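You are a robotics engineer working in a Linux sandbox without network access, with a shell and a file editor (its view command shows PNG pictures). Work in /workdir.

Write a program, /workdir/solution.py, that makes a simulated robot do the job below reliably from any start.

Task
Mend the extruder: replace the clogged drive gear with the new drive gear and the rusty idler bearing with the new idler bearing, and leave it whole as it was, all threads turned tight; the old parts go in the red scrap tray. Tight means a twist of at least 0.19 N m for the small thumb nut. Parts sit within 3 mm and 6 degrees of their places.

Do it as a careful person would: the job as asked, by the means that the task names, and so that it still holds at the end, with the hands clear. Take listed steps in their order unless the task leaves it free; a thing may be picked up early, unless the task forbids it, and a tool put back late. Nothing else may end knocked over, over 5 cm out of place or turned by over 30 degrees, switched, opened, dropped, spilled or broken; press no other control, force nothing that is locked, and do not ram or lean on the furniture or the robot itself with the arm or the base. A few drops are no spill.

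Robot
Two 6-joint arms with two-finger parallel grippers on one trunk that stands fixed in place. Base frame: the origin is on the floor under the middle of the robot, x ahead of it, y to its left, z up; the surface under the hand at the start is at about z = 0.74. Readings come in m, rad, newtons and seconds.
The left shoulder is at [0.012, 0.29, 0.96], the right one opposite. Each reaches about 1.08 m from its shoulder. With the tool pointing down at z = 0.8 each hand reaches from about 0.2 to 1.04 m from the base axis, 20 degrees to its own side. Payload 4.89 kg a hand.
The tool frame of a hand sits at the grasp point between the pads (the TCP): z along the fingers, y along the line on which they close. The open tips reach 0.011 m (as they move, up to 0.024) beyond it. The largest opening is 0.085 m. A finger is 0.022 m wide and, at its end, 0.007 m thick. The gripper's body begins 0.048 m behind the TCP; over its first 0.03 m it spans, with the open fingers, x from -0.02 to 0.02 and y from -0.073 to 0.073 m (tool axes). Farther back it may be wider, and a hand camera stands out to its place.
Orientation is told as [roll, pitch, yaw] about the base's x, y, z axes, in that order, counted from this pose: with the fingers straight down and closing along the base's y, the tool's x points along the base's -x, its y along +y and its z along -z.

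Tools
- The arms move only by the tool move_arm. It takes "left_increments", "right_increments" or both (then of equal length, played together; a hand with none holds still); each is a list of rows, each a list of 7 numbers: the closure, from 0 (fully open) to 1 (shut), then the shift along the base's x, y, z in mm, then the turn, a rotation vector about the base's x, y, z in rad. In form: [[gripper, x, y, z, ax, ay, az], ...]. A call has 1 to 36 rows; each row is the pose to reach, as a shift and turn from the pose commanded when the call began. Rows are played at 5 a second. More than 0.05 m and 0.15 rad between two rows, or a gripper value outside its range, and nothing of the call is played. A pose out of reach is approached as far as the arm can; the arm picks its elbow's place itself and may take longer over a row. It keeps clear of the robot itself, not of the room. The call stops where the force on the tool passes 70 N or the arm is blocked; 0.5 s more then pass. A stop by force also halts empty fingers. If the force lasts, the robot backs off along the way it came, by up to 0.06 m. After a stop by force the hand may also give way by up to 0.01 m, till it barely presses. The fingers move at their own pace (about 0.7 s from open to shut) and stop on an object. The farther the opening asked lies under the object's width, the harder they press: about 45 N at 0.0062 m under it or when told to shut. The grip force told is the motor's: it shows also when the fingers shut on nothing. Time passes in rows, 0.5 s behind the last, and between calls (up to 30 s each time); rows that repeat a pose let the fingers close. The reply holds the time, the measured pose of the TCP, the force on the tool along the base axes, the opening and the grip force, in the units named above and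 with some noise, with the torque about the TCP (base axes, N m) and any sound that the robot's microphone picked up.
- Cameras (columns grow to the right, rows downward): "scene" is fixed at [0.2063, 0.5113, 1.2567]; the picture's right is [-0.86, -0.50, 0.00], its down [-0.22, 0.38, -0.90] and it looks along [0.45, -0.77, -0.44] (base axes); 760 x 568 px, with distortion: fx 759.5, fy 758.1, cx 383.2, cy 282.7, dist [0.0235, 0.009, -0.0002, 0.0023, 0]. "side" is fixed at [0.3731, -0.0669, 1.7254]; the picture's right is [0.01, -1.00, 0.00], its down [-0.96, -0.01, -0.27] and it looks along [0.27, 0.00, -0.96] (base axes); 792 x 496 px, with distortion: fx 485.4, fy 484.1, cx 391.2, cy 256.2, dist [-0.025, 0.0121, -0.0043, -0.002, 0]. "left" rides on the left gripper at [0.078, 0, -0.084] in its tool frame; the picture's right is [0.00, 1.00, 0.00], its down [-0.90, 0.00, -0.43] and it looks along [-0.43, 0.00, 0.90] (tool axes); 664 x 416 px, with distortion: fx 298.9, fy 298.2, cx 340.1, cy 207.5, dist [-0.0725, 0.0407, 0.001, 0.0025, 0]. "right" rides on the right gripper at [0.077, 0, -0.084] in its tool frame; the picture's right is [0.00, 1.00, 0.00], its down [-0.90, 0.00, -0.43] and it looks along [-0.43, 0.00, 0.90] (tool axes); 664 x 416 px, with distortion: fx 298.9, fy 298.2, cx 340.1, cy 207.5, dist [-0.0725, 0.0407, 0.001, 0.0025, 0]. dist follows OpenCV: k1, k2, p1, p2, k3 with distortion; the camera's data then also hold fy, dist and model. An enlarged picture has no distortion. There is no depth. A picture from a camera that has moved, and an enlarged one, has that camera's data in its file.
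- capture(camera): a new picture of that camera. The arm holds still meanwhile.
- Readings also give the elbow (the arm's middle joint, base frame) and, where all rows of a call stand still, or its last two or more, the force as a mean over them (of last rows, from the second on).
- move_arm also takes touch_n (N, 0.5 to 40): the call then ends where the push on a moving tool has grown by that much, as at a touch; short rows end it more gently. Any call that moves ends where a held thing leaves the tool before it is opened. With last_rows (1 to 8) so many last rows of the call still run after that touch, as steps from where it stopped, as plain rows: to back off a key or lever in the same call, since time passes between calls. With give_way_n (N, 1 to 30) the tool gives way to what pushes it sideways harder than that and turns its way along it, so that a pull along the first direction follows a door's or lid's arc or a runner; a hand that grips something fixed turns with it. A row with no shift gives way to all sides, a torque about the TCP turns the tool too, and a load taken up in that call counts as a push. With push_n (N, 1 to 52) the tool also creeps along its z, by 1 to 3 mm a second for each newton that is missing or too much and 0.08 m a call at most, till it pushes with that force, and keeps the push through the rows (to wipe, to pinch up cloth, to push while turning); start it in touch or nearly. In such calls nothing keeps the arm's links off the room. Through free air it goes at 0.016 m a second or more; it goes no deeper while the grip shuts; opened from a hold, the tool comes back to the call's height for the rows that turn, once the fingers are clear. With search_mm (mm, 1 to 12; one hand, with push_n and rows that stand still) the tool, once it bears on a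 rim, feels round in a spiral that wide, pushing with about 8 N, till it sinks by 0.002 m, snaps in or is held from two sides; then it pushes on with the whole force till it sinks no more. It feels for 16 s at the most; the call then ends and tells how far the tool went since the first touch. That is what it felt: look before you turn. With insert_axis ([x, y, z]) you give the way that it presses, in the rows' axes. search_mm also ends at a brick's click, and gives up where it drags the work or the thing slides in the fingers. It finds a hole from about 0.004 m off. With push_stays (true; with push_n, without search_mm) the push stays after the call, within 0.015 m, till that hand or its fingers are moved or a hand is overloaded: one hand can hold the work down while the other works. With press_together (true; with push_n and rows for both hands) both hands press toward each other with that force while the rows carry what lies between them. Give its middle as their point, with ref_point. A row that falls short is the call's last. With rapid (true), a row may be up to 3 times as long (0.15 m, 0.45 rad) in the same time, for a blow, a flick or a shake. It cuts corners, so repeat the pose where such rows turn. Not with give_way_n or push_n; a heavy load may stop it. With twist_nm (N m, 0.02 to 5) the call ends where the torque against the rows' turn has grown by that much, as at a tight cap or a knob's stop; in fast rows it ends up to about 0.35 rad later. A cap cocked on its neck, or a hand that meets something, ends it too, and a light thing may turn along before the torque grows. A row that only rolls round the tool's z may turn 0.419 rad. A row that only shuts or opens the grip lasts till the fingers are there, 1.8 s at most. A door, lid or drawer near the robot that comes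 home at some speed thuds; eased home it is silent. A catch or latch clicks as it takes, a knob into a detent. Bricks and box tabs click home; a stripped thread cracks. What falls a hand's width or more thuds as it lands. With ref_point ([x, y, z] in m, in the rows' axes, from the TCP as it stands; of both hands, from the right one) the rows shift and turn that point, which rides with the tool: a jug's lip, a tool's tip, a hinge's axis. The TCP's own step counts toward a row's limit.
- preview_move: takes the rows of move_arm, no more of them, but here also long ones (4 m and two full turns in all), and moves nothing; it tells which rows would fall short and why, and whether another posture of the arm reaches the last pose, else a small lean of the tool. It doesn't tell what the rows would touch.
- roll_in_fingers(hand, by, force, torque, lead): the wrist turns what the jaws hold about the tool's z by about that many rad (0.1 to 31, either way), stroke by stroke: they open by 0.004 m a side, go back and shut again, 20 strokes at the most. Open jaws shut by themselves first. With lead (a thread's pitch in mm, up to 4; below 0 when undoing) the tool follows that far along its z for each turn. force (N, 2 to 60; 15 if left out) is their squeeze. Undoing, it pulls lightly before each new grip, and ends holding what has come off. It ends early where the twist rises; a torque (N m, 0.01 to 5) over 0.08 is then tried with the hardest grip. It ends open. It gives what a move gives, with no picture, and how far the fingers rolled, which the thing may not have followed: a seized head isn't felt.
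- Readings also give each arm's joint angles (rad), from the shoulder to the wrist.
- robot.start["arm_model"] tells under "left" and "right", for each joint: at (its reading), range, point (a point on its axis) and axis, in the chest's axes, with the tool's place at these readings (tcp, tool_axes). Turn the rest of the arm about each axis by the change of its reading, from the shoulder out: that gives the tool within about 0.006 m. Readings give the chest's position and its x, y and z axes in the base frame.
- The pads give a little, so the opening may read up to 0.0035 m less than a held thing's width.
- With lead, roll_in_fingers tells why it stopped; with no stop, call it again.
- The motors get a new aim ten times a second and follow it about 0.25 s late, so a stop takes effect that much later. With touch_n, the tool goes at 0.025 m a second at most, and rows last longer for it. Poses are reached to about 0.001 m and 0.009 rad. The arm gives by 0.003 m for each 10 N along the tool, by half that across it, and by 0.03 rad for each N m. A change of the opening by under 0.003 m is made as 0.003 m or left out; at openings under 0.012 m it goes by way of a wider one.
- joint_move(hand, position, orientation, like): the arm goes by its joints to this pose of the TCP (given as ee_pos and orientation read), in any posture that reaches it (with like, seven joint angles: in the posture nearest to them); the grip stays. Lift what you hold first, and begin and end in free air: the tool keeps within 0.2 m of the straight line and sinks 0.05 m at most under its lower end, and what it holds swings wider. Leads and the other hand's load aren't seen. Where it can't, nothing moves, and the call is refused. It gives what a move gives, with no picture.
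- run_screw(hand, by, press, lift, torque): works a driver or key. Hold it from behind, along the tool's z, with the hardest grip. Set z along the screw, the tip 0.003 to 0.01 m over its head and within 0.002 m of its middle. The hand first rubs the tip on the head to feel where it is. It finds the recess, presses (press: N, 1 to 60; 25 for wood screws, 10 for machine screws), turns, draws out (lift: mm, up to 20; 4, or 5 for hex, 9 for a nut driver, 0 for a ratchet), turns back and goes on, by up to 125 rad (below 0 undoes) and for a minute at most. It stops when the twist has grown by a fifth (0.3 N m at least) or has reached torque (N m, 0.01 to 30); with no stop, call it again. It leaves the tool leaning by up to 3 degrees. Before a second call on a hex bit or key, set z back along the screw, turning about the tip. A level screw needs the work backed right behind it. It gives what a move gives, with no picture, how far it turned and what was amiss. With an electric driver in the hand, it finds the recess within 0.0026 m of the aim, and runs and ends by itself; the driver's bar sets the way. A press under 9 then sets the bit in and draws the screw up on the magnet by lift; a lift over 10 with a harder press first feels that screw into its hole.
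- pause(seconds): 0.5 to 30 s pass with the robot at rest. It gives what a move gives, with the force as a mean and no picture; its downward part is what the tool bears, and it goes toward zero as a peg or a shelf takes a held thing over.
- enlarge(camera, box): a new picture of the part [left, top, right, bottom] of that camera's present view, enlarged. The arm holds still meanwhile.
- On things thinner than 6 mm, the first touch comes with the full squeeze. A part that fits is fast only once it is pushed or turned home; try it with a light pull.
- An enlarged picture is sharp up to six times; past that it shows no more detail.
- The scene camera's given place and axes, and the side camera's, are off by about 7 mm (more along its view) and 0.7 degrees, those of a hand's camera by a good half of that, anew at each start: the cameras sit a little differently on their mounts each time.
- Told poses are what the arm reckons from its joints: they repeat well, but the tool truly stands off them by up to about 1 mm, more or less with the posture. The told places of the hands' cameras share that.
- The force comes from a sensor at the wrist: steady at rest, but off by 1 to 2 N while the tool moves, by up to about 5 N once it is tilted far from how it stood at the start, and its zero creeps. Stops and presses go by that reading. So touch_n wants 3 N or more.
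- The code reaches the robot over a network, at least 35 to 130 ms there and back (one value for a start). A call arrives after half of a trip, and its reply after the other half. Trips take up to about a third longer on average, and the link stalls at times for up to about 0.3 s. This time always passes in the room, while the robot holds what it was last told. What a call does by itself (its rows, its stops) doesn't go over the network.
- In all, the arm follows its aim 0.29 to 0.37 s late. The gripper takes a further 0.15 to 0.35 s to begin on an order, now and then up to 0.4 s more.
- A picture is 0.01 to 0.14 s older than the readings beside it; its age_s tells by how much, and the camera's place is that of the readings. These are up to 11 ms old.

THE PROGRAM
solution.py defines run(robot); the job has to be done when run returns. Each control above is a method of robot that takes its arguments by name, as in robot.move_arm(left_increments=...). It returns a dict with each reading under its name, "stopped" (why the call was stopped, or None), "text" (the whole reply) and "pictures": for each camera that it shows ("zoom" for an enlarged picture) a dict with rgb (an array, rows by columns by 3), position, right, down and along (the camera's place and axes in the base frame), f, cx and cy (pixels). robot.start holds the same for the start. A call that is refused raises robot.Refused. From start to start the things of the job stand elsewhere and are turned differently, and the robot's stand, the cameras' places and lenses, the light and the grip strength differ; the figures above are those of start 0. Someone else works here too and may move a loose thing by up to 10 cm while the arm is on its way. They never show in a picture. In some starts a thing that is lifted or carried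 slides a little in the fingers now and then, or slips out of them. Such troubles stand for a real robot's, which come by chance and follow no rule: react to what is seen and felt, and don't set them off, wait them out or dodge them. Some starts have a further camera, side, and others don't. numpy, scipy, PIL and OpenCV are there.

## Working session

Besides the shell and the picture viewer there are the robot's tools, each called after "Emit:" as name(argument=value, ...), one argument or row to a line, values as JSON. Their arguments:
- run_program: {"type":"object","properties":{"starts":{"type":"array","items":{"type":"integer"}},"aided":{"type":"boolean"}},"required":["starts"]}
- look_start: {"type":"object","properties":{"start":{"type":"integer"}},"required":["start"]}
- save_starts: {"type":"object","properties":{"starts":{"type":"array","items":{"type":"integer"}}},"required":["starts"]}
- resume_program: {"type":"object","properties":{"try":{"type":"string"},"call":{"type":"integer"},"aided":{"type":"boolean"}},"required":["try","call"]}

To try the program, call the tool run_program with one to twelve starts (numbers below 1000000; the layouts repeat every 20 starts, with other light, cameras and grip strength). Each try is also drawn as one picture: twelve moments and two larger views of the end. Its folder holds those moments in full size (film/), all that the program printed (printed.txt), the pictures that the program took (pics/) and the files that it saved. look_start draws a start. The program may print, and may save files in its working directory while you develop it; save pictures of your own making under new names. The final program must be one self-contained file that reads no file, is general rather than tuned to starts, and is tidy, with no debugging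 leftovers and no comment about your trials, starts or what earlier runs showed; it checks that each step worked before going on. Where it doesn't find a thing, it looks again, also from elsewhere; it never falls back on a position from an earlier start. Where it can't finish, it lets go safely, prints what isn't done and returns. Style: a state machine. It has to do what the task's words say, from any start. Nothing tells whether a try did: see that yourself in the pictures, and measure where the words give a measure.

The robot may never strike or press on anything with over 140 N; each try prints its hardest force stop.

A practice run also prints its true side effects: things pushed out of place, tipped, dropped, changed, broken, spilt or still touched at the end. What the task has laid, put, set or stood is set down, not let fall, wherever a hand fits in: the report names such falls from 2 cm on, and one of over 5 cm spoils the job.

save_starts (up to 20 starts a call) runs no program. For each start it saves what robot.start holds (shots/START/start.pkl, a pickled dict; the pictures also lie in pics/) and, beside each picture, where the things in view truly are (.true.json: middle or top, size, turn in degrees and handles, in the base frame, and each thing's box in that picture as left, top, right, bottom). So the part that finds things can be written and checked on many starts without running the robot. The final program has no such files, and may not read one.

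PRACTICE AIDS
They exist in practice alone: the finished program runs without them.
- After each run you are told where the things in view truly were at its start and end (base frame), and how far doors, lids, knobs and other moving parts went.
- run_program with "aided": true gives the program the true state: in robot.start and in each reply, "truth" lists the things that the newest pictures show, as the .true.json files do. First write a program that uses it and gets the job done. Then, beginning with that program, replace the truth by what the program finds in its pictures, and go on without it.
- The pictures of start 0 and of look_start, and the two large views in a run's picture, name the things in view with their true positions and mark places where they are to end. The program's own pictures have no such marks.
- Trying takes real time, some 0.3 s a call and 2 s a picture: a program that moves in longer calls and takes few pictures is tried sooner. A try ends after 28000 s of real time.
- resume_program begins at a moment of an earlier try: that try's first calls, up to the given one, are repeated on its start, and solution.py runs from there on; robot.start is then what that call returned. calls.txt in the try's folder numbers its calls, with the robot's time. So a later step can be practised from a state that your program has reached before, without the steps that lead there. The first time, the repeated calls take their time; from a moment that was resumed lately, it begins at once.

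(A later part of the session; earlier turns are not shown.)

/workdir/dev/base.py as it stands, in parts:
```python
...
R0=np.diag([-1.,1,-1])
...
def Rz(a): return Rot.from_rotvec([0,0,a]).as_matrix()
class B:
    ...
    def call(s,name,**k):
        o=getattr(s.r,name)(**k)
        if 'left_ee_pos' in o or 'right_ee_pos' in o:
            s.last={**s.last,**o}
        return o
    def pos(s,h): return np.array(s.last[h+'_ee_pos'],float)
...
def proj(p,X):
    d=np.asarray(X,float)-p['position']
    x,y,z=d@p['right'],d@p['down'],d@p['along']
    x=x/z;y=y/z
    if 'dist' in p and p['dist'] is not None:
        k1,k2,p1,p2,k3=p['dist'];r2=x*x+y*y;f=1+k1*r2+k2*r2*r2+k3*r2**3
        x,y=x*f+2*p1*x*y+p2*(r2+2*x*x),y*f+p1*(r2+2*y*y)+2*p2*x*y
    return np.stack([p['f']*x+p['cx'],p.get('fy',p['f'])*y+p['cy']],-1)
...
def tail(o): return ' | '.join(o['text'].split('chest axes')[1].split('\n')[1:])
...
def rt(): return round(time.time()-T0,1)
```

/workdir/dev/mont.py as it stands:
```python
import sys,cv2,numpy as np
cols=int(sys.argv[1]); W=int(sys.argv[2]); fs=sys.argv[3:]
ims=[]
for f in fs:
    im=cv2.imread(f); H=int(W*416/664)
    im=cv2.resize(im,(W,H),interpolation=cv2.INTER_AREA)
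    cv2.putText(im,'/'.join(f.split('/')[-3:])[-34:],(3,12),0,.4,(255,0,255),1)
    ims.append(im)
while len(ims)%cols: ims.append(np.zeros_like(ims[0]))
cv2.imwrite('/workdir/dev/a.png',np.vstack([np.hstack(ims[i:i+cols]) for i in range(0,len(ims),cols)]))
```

View /workdir/dev/a.png

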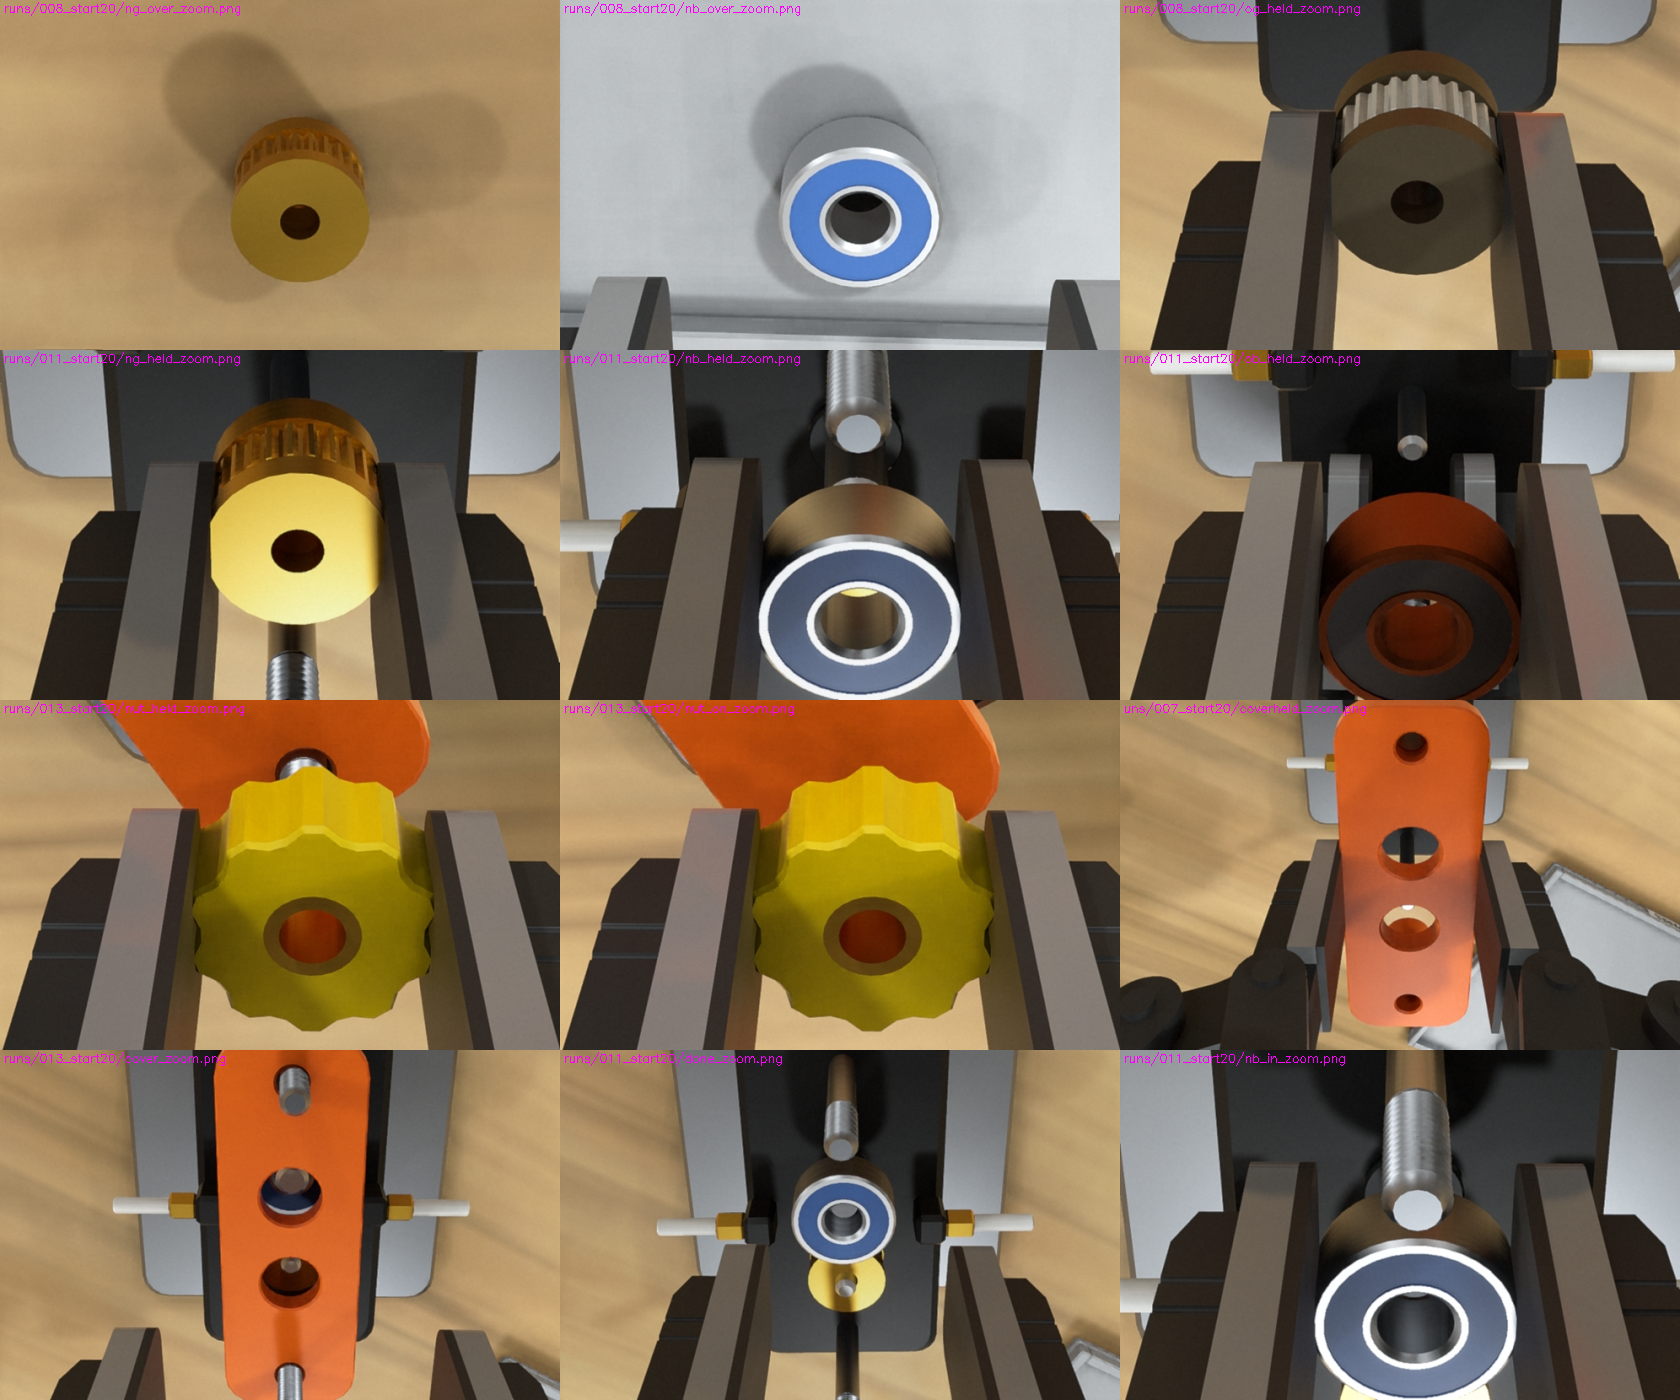

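```bash
cd /workdir; df -h . | tail -1; python3 - <<'E'
import pickle,json,glob,numpy as np
for n in range(20):
    s=pickle.load(open(f'shots/{n}/start.pkl','rb'))
    T={}
    for f in glob.glob(f'shots/{n}/pics/*.true.json'):
        for t in json.load(open(f))['things']: T[t['name']]=t
    c=lambda k: (np.round(T[k]['centre'][:2],3).tolist(),T[k]['yaw']) if k in T else None
    print(n,'L',np.round(s['left_ee_pos'],2),'R',np.round(s['right_ee_pos'],2),'E',c('extruder body'),'G',c('new drive gear')[0] if c('new drive gear') else None,'B',c('new idler bearing')[0],'S',c('scrap tray'),'T',c('extruder spares tray'),'Lf',c('leaflet'))
s=pickle.load(open('shots/0/start.pkl','rb'))
print(s['arm_model']['right'])
print(s.keys())
E
python3 dev/mont.py 4 420 $(for n in 0 1 2 3 4 5 6 7 8 9 10 11 12 13 14 15 16 17 18 19 21 22 23 24 25 26 27 28 29 30; do ls shots/$n/pics/000_side.png 2>/dev/null; done | head -16)
```

```text
/dev/vda        252G  2.0G   80G   3% /
0 L [0.55 0.1  1.09] R [ 0.69 -0.36  1.01] E ([0.549, -0.067], -152.0) G [0.665, -0.197] B [0.72, 0.107] S ([0.69, -0.353], -73.0) T ([0.668, 0.143], -91.0) Lf ([0.911, -0.074], -80.0)
1 L [0.54 0.13 1.06] R [ 0.58 -0.39  1.02] E ([0.543, -0.109], -40.0) G [0.597, 0.295] B [0.568, 0.046] S ([0.643, -0.321], -93.0) T ([0.612, 0.215], -102.0) Lf ([0.837, -0.023], -93.0)
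2 L [0.54 0.15 1.09] R [ 0.66 -0.4   1.07] E ([0.565, -0.022], -60.0) G [0.723, 0.224] B [0.659, 0.097] S ([0.668, -0.257], -82.0) T ([0.677, 0.264], -90.0) Lf None
3 L [0.53 0.29 1.05] R [ 0.6  -0.22  1.03] E ([0.581, 0.014], -98.0) G [0.695, 0.042] B [0.622, 0.291] S ([0.655, -0.28], -88.0) T ([0.644, 0.225], -96.0) Lf ([0.887, 0.019], -93.0)
4 L [0.55 0.13 1.02] R [ 0.57 -0.36  1.05] E ([0.484, -0.065], -100.0) G [0.641, 0.072] B [0.558, 0.049] S ([0.619, -0.268], -97.0) T ([0.65, 0.227], -77.0) Lf ([0.869, -0.066], -91.0)
5 L [0.55 0.29 1.07] R [ 0.52 -0.2   1.  ] E ([0.565, 0.036], -107.0) G [0.672, 0.113] B [0.66, 0.199] S ([0.607, -0.213], -83.0) T ([0.641, 0.248], -91.0) Lf None
6 L [0.61 0.35 1.02] R [ 0.55 -0.11  1.04] E ([0.474, 0.077], -70.0) G [0.623, 0.112] B [0.595, 0.393] S ([0.569, -0.101], -63.0) T ([0.568, 0.344], -89.0) Lf ([0.793, 0.064], -85.0)
7 L [0.55 0.24 1.  ] R [ 0.53 -0.19  1.06] E ([0.628, -0.01], -51.0) G [0.658, 0.135] B [0.48, 0.215] S ([0.677, -0.211], -90.0) T ([0.658, 0.298], -92.0) Lf ([0.881, 0.058], -93.0)
8 L [0.58 0.24 1.04] R [ 0.64 -0.26  1.06] E ([0.562, 0.012], -120.0) G [0.723, 0.006] B [0.622, -0.1] S ([0.652, -0.274], -89.0) T ([0.677, 0.266], -109.0) Lf ([0.932, -0.018], -100.0)
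9 L [0.61 0.26 1.03] R [ 0.67 -0.32  1.04] E ([0.634, 0.015], -140.0) G [0.626, 0.23] B [0.463, 0.048] S ([0.66, -0.27], -99.0) T ([0.688, 0.247], -77.0) Lf None
10 L [0.62 0.17 1.03] R [ 0.57 -0.26  1.09] E ([0.602, -0.018], -106.0) G [0.491, -0.139] B [0.508, -0.024] S ([0.58, -0.292], -108.0) T ([0.593, 0.207], -99.0) Lf ([0.824, -0.086], -84.0)
11 L [0.62 0.39 1.1 ] R [ 0.59 -0.22  1.08] E ([0.599, 0.08], -98.0) G [0.73, -0.064] B [0.489, 0.118] S ([0.677, -0.222], -89.0) T ([0.695, 0.321], -103.0) Lf None
12 L [0.64 0.3  1.05] R [ 0.55 -0.31  1.09] E ([0.66, -0.058], -74.0) G [0.71, 0.05] B [0.651, 0.365] S ([0.712, -0.268], -90.0) T ([0.65, 0.276], -110.0) Lf None
13 L [0.54 0.16 1.07] R [ 0.54 -0.24  1.07] E ([0.649, -0.019], -62.0) G [0.588, 0.256] B [0.729, 0.113] S ([0.675, -0.216], -112.0) T ([0.644, 0.273], -95.0) Lf None
14 L [0.5  0.26 1.1 ] R [ 0.6  -0.15  1.06] E ([0.575, 0.081], -105.0) G [0.455, 0.262] B [0.7, 0.036] S ([0.606, -0.137], -112.0) T ([0.636, 0.304], -92.0) Lf ([0.888, 0.088], -92.0)
15 L [0.54 0.13 1.08] R [ 0.64 -0.43  1.01] E ([0.605, -0.113], -98.0) G [0.754, 0.057] B [0.497, 0.014] S ([0.746, -0.274], -84.0) T ([0.725, 0.19], -90.0) Lf None
16 L [0.65 0.31 1.06] R [ 0.57 -0.21  1.02] E ([0.747, -0.022], -112.0) G [0.673, 0.325] B [0.718, 0.294] S ([0.728, -0.24], -112.0) T ([0.737, 0.249], -82.0) Lf None
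17 L [0.55 0.1  1.04] R [ 0.55 -0.48  1.08] E ([0.583, -0.156], -61.0) G [0.768, -0.189] B [0.724, -0.024] S ([0.702, -0.359], -94.0) T ([0.693, 0.164], -82.0) Lf None
18 L [0.55 0.11 1.02] R [ 0.61 -0.4   1.05] E ([0.57, -0.077], -83.0) G [0.749, 0.142] B [0.693, 0.091] S ([0.695, -0.276], -92.0) T ([0.687, 0.28], -97.0) Lf ([0.91, 0.0], -86.0)
19 L [0.64 0.22 1.06] R [ 0.62 -0.33  1.07] E ([0.654, -0.026], -63.0) G [0.499, 0.15] B [0.722, 0.159] S ([0.642, -0.226], -100.0) T ([0.682, 0.301], -88.0) Lf ([0.905, 0.033], -98.0)
{'at': [-0.1131, 0.35151, 0.0, 1.50116, 1.85389, 1.57289, -0.11397], 'range': [[-2.96706, 2.96706], [-1.65806, 1.95477], [0.0, 0.0], [0.03491, 2.86234], [-1.15192, 4.76475], [-2.96706, 2.96706], [-3.05433, 3.05433]], 'point': [[0.06, -0.42, 0.0], [0.0756, -0.2829, 0.0], [0.0756, -0.2829, 0.0], [0.2062, -0.4296, 0.399], [0.5803, -0.4721, 0.2899], [0.5947, -0.3459, 0.2899], [0.6941, -0.3574, 0.19]], 'axis': [[0.0, 0.0, 1.0], [0.1129, 0.9936, 0.0], [0.0, 0.0, 0.0], [0.1129, 0.9936, 0.0], [-0.1129, -0.9936, 0.0], [-0.9936, 0.1129, -0.001], [0.0008, -0.0023, -1.0]], 'slides': [False, False, False, False, False, False, False], 'tcp': [0.6942, -0.3577, 0.048], 'tool_axes': [[-1.0, -0.0008, -0.0008], [-0.0008, 1.0, -0.0023], [0.0008, -0.0023, -1.0]]}
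dict_keys(['stopped', 'text', 'clock', 'left_ee_pos', 'left_orientation', 'left_wrist_force', 'left_torque', 'left_opening', 'left_finger_force', 'left_joint angles', 'left_elbow', 'right_ee_pos', 'right_orientation', 'right_wrist_force', 'right_torque', 'right_opening', 'right_finger_force', 'right_joint angles', 'right_elbow', 'chest position', 'chest axes', 'pictures', 'arm_model'])
```

View /workdir/dev/a.png

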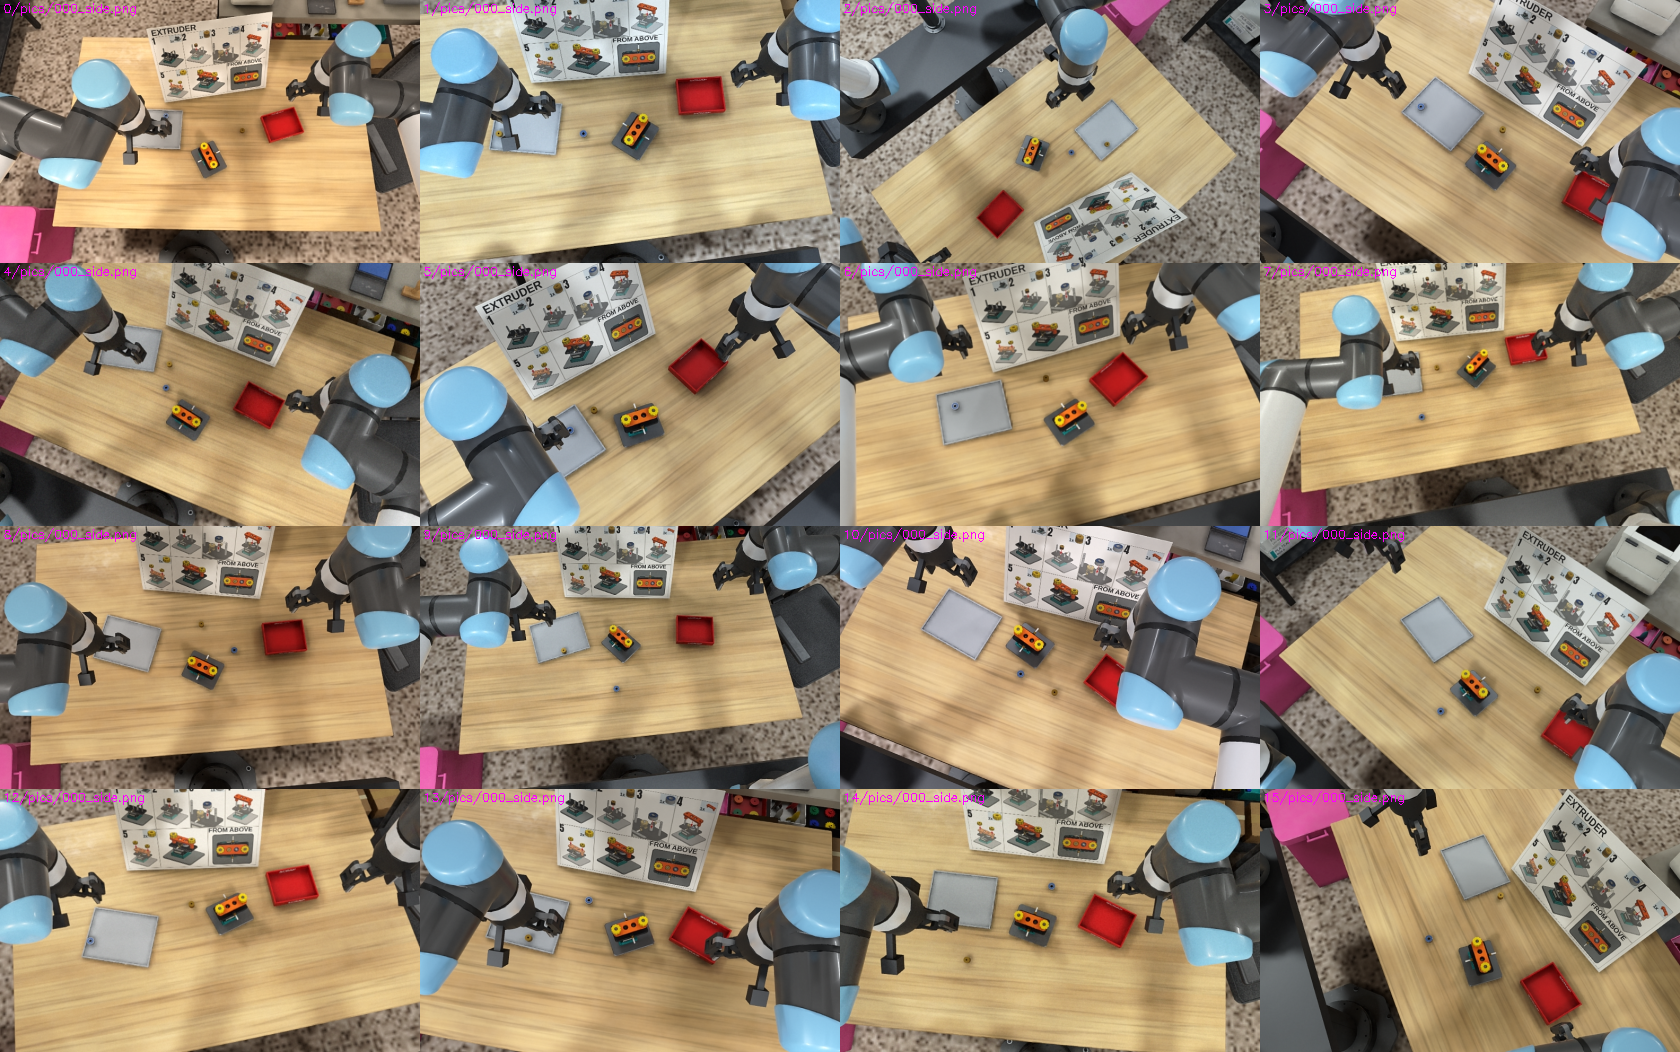

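```bash
cd /workdir; cat > dev/c1.py <<'E'
def Ry(a): return Rot.from_rotvec([0,a,0]).as_matrix()
class C(B):
    def __init__(s,r):
        super().__init__(r); s.data=[]; s.T={}
        s.note(r.start)
        s.yaw={h:r.start[h+'_orientation'][2] for h in('left','right')}; s.pitch={h:0. for h in s.yaw}
    def note(s,o):
        t=o.get('truth') or []
        for x in (t['things'] if isinstance(t,dict) else t): s.T[x['name']]=x
    def rows(s,h,p,yaw,pitch,n=None,astep=0.14):
        p0,Ra=s.pos(h),s.R(h); y0,t0=s.yaw[h],s.pitch[h]
        d=np.array(p)-p0
        m=max(1,int(np.ceil(max(np.linalg.norm(d)/0.045,np.hypot(yaw-y0,pitch-t0)/astep))))
        if n is None: return m
        out=[]
        for i in range(1,n+1):
            R=Rz(y0+(yaw-y0)*i/n)@Ry(t0+(pitch-t0)*i/n)@R0
            out.append([float(x) for x in [s.g[h],*(d*1000*i/n),*Rot.from_matrix(R@Ra.T).as_rotvec()]])
        return out
    def to(s,astep=0.14,**t):
        n=max(s.rows(h,*a,astep=astep) for h,a in t.items())
        o=s.call('move_arm',**{h+'_increments':s.rows(h,*a,n=n) for h,a in t.items()})
        for h,a in t.items(): s.yaw[h],s.pitch[h]=a[1],a[2]
        if o['stopped']: print('STOP',o['stopped'])
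        for h,a in t.items():
            e=(s.pos(h)-a[0])*1000
            if np.abs(e).max()>2: print('ERR',h,e,tail(o))
    def cam(s,h):
        R=s.R(h); sn,cs=0.43,0.903
        return dict(position=s.pos(h)+R@[0.078,0,-0.084],right=R@[0,1,0],down=R@[-cs,0,-sn],along=R@[-sn,0,cs],f=298.9,cx=340.1,cy=207.5)
    def shot(s,h,tag,tgt=None,rad=None):
        if tgt is None: o=s.call('capture',camera=h)
        else:
            c=s.cam(h); u=proj(c,tgt); hh=max(35,rad*299/((np.array(tgt)-c['position'])@c['along'])); w=hh*664/416
            l=int(np.clip(u[0]-w,0,663-2*w)); t=int(np.clip(u[1]-hh,0,415-2*hh))
            o=s.call('enlarge',camera=h,box=[l,t,int(l+2*w),int(t+2*hh)])
        s.note(o)
        p=dict(list(o['pictures'].values())[0]); p['png']=cv2.imencode('.png',p.pop('rgb'))[1]
        s.data.append(dict(tag=tag,hand=h,pic=p,pos=s.pos(h),R=s.R(h),opening=s.last[h+'_opening'],q=s.last[h+'_joint angles'],truth=dict(s.T)))
def run(robot):
    b=C(robot)
    b.to(left=(b.pos('left')*[1,1,0]+[0,0,1.12],0,0),right=(b.pos('right')*[1,1,0]+[0,0,1.12],0,0))
    b.to(left=([0.66,0.23,1.12],0,0.22),right=([0.66,-0.23,1.12],0,0.22))
    for h in('left','right'): b.shot(h,'survey')
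    for k in('new drive gear','new idler bearing'):
        c=b.T[k]['centre']; b.shot('left' if c[1]>0 else 'right','far '+k,c,0.03)
    b.to(left=([0.54,0.23,1.12],0,-0.15),right=([0.54,-0.23,1.12],0,-0.15))
    for h in('left','right'): b.shot(h,'ahead')
    b.to(left=([0.5,0.42,1.08],0,0),right=([0.5,-0.42,1.08],0,0))
    for h in('right','left'):
        sg=1 if h=='right' else -1
        for i,(yaw,z,fw,sd) in enumerate([(0,1.0,0.0,0.0),(0,0.90,0.02,0.04),(1.9,0.90,0.02,0),(-1.25,0.90,0.02,0),(-0.6,0.87,0.02,0.0)]):
            E=np.array(b.T['extruder body']['centre']); yaw*=sg
            p=np.array([E[0],E[1],z])+Rz(yaw)@[fw,sd,0]
            try: b.to(astep=0.41,**{h:(p,yaw,0)})
            except robot.Refused as e:
                print('refused',e); b.to(**{h:(p,yaw,0)})
            if i==0: b.shot(h,'wide')
            b.shot(h,'cal%d'%i,[E[0],E[1],0.80],0.068)
        b.to(**{h:([E[0],E[1],0.93],0,0)})
        for k in('new drive gear','new idler bearing'):
            c=np.array(b.T[k]['centre'])
            if (c[1]>0.05)==(h=='left'):
                b.to(**{h:([c[0],c[1],0.93],0,0)}); b.to(**{h:([c[0]+0.01,c[1],0.875],0,0)})
                b.shot(h,'near '+k,c,0.03)
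                b.to(**{h:([c[0],c[1],0.93],0,0)})
        b.to(**{h:([0.5,-0.42*sg,1.08],0,0)})
    pickle.dump(b.data,open('data.pkl','wb')); print('clock',b.last['clock'],'real',rt())
E
cat dev/base.py dev/c1.py > solution.py
```

```text
(no output)
```

Emit:
run_program(
  starts=[101,102,103,104],
  aided=true,
)

```text
start 101: the program ran to its end; ended at 62 s after 50 calls; force stops 0; side effects: none; picture: runs/017_start101/film.png
truly, at the start (base frame, m): extruder body middle [0.543, -0.109, 0.787], turned -40.0 degrees; new drive gear middle [0.597, 0.295, 0.751], turned 151.0 degrees; new idler bearing middle [0.568, 0.045, 0.745], turned -31.0 degrees; extruder cover middle [0.543, -0.109, 0.807], turned -40.0 degrees; small thumb nut middle [0.515, -0.085, 0.826], turned -40.0 degrees; small thumb nut middle [0.572, -0.132, 0.826], turned -40.0 degrees; clogged drive gear middle [0.535, -0.102, 0.801], turned -40.0 degrees; rusty idler bearing middle [0.552, -0.116, 0.801], turned -40.0 degrees; red scrap tray top [0.643, -0.321, 0.744], turned -93.0 degrees; scrap tray middle [0.643, -0.321, 0.752], turned -93.0 degrees; extruder spares tray middle [0.612, 0.215, 0.744], turned -102.0 degrees; leaflet middle [0.837, -0.024, 0.873], turned -93.0 degrees
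truly, at the end (base frame, m): extruder body middle [0.543, -0.109, 0.787], turned -40.0 degrees; new drive gear middle [0.597, 0.295, 0.751], turned 151.0 degrees; new idler bearing middle [0.568, 0.045, 0.745], turned -31.0 degrees; extruder cover middle [0.543, -0.109, 0.807], turned -40.0 degrees; small thumb nut middle [0.515, -0.085, 0.826], turned -40.0 degrees; small thumb nut middle [0.572, -0.132, 0.826], turned -40.0 degrees; clogged drive gear middle [0.535, -0.102, 0.801], turned -40.0 degrees; rusty idler bearing middle [0.552, -0.116, 0.801], turned -40.0 degrees; red scrap tray top [0.643, -0.321, 0.744], turned -93.0 degrees; scrap tray middle [0.643, -0.321, 0.752], turned -93.0 degrees; extruder spares tray middle [0.612, 0.215, 0.744], turned -102.0 degrees
refused row 1 steps farther than a row can; nothing moved
refused row 1 steps farther than a row can; nothing moved
refused row 1 steps farther than a row can; nothing moved
refused row 1 steps farther than a row can; nothing moved
refused row 1 steps farther than a row can; nothing moved
refused row 1 steps farther than a row can; nothing moved
clock 62.5 real 49.8

start 102: the program ran to its end; ended at 57 s after 50 calls; force stops 0; side effects: none; picture: runs/017_start102/film.png
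truly, at the start (base frame, m): extruder body middle [0.565, -0.022, 0.787], turned -60.0 degrees; new drive gear middle [0.723, 0.224, 0.751], turned 110.0 degrees; new idler bearing middle [0.659, 0.097, 0.745], turned 140.0 degrees; extruder cover middle [0.565, -0.022, 0.807], turned -60.0 degrees; small thumb nut middle [0.547, 0.01, 0.826], turned -60.0 degrees; small thumb nut middle [0.584, -0.054, 0.826], turned -60.0 degrees; clogged drive gear middle [0.56, -0.012, 0.801], turned -60.0 degrees; rusty idler bearing middle [0.571, -0.031, 0.801], turned -60.0 degrees; red scrap tray top [0.668, -0.257, 0.744], turned -82.0 degrees; extruder spares tray middle [0.677, 0.264, 0.744], turned -90.0 degrees; scrap tray middle [0.668, -0.257, 0.752], turned -82.0 degrees; leaflet middle [0.913, 0.001, 0.873], turned -103.0 degrees
truly, at the end (base frame, m): extruder body middle [0.565, -0.022, 0.787], turned -60.0 degrees; new drive gear middle [0.723, 0.224, 0.751], turned 110.0 degrees; new idler bearing middle [0.659, 0.097, 0.745], turned 140.0 degrees; extruder cover middle [0.565, -0.022, 0.807], turned -60.0 degrees; small thumb nut middle [0.547, 0.01, 0.826], turned -60.0 degrees; small thumb nut middle [0.584, -0.054, 0.826], turned -60.0 degrees; clogged drive gear middle [0.56, -0.012, 0.801], turned -60.0 degrees; rusty idler bearing middle [0.571, -0.031, 0.801], turned -60.0 degrees; red scrap tray top [0.668, -0.257, 0.744], turned -82.0 degrees; scrap tray middle [0.668, -0.257, 0.752], turned -82.0 degrees; extruder spares tray middle [0.677, 0.264, 0.744], turned -90.0 degrees
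refused row 1 steps farther than a row can; nothing moved
refused row 1 steps farther than a row can; nothing moved
refused row 1 steps farther than a row can; nothing moved
refused row 1 steps farther than a row can; nothing moved
refused row 1 steps farther than a row can; nothing moved
refused row 1 steps farther than a row can; nothing moved
clock 57.2 real 45.6

start 103: the program ran to its end; ended at 59 s after 50 calls; force stops 0; side effects: none; picture: runs/017_start103/film.png
truly, at the start (base frame, m): extruder body middle [0.581, 0.014, 0.787], turned -98.0 degrees; new drive gear middle [0.695, 0.042, 0.747], turned -169.0 degrees; new idler bearing middle [0.622, 0.291, 0.749], turned 53.0 degrees; extruder cover middle [0.581, 0.014, 0.807], turned -98.0 degrees; small thumb nut middle [0.587, 0.051, 0.826], turned -98.0 degrees; small thumb nut middle [0.576, -0.022, 0.826], turned -98.0 degrees; clogged drive gear middle [0.583, 0.025, 0.801], turned -98.0 degrees; rusty idler bearing middle [0.58, 0.003, 0.801], turned -98.0 degrees; red scrap tray top [0.655, -0.28, 0.744], turned -88.0 degrees; scrap tray middle [0.655, -0.28, 0.752], turned -88.0 degrees; extruder spares tray middle [0.644, 0.225, 0.744], turned -96.0 degrees; leaflet middle [0.887, 0.019, 0.873], turned -93.0 degrees
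truly, at the end (base frame, m): extruder body middle [0.581, 0.014, 0.787], turned -98.0 degrees; new drive gear middle [0.695, 0.042, 0.747], turned -169.0 degrees; new idler bearing middle [0.622, 0.291, 0.749], turned 53.0 degrees; extruder cover middle [0.581, 0.014, 0.807], turned -98.0 degrees; small thumb nut middle [0.587, 0.051, 0.826], turned -98.0 degrees; small thumb nut middle [0.576, -0.022, 0.826], turned -98.0 degrees; clogged drive gear middle [0.583, 0.025, 0.801], turned -98.0 degrees; rusty idler bearing middle [0.58, 0.003, 0.801], turned -98.0 degrees; red scrap tray top [0.655, -0.28, 0.744], turned -88.0 degrees; scrap tray middle [0.655, -0.28, 0.752], turned -88.0 degrees; extruder spares tray middle [0.644, 0.225, 0.744], turned -96.0 degrees
refused row 1 steps farther than a row can; nothing moved
refused row 1 steps farther than a row can; nothing moved
refused row 1 steps farther than a row can; nothing moved
refused row 1 steps farther than a row can; nothing moved
refused row 1 steps farther than a row can; nothing moved
refused row 1 steps farther than a row can; nothing moved
clock 59.5 real 49.3

start 104: the program ran to its end; ended at 60 s after 50 calls; force stops 0; side effects: none; picture: runs/017_start104/film.png
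truly, at the start (base frame, m): extruder body middle [0.484, -0.065, 0.787], turned -100.0 degrees; new drive gear middle [0.641, 0.072, 0.747], turned 13.0 degrees; new idler bearing middle [0.558, 0.049, 0.745], turned 156.0 degrees; extruder cover middle [0.484, -0.065, 0.807], turned -100.0 degrees; small thumb nut middle [0.49, -0.028, 0.826], turned -100.0 degrees; small thumb nut middle [0.477, -0.101, 0.826], turned -100.0 degrees; clogged drive gear middle [0.486, -0.054, 0.801], turned -100.0 degrees; rusty idler bearing middle [0.482, -0.076, 0.801], turned -100.0 degrees; red scrap tray top [0.619, -0.268, 0.744], turned -97.0 degrees; extruder spares tray middle [0.65, 0.227, 0.744], turned -77.0 degrees; scrap tray middle [0.619, -0.268, 0.752], turned -97.0 degrees; leaflet middle [0.869, -0.066, 0.873], turned -91.0 degrees
truly, at the end (base frame, m): extruder body middle [0.484, -0.065, 0.787], turned -100.0 degrees; new drive gear middle [0.641, 0.072, 0.747], turned 13.0 degrees; new idler bearing middle [0.558, 0.049, 0.745], turned 156.0 degrees; extruder cover middle [0.484, -0.065, 0.807], turned -100.0 degrees; small thumb nut middle [0.49, -0.028, 0.826], turned -100.0 degrees; small thumb nut middle [0.477, -0.101, 0.826], turned -100.0 degrees; clogged drive gear middle [0.486, -0.054, 0.801], turned -100.0 degrees; rusty idler bearing middle [0.482, -0.076, 0.801], turned -100.0 degrees; red scrap tray top [0.619, -0.268, 0.744], turned -97.0 degrees; scrap tray middle [0.619, -0.268, 0.752], turned -97.0 degrees; extruder spares tray middle [0.65, 0.227, 0.744], turned -77.0 degrees
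refused row 1 steps farther than a row can; nothing moved
refused row 1 steps farther than a row can; nothing moved
refused row 1 steps farther than a row can; nothing moved
refused row 1 steps farther than a row can; nothing moved
refused row 1 steps farther than a row can; nothing moved
refused row 1 steps farther than a row can; nothing moved
clock 59.9 real 47.0
```

```bash
cd /workdir; python3 - <<'E'
s=open('dev/c1.py').read()
s=s.replace("""            try: b.to(astep=0.41,**{h:(p,yaw,0)})
            except robot.Refused as e:
                print('refused',e); b.to(**{h:(p,yaw,0)})
""","""            b.to(**{h:(p,yaw,0)})
""")
open('dev/c1.py','w').write(s)
E
cat dev/base.py dev/c1.py > solution.py
```

```text
(no output)
```

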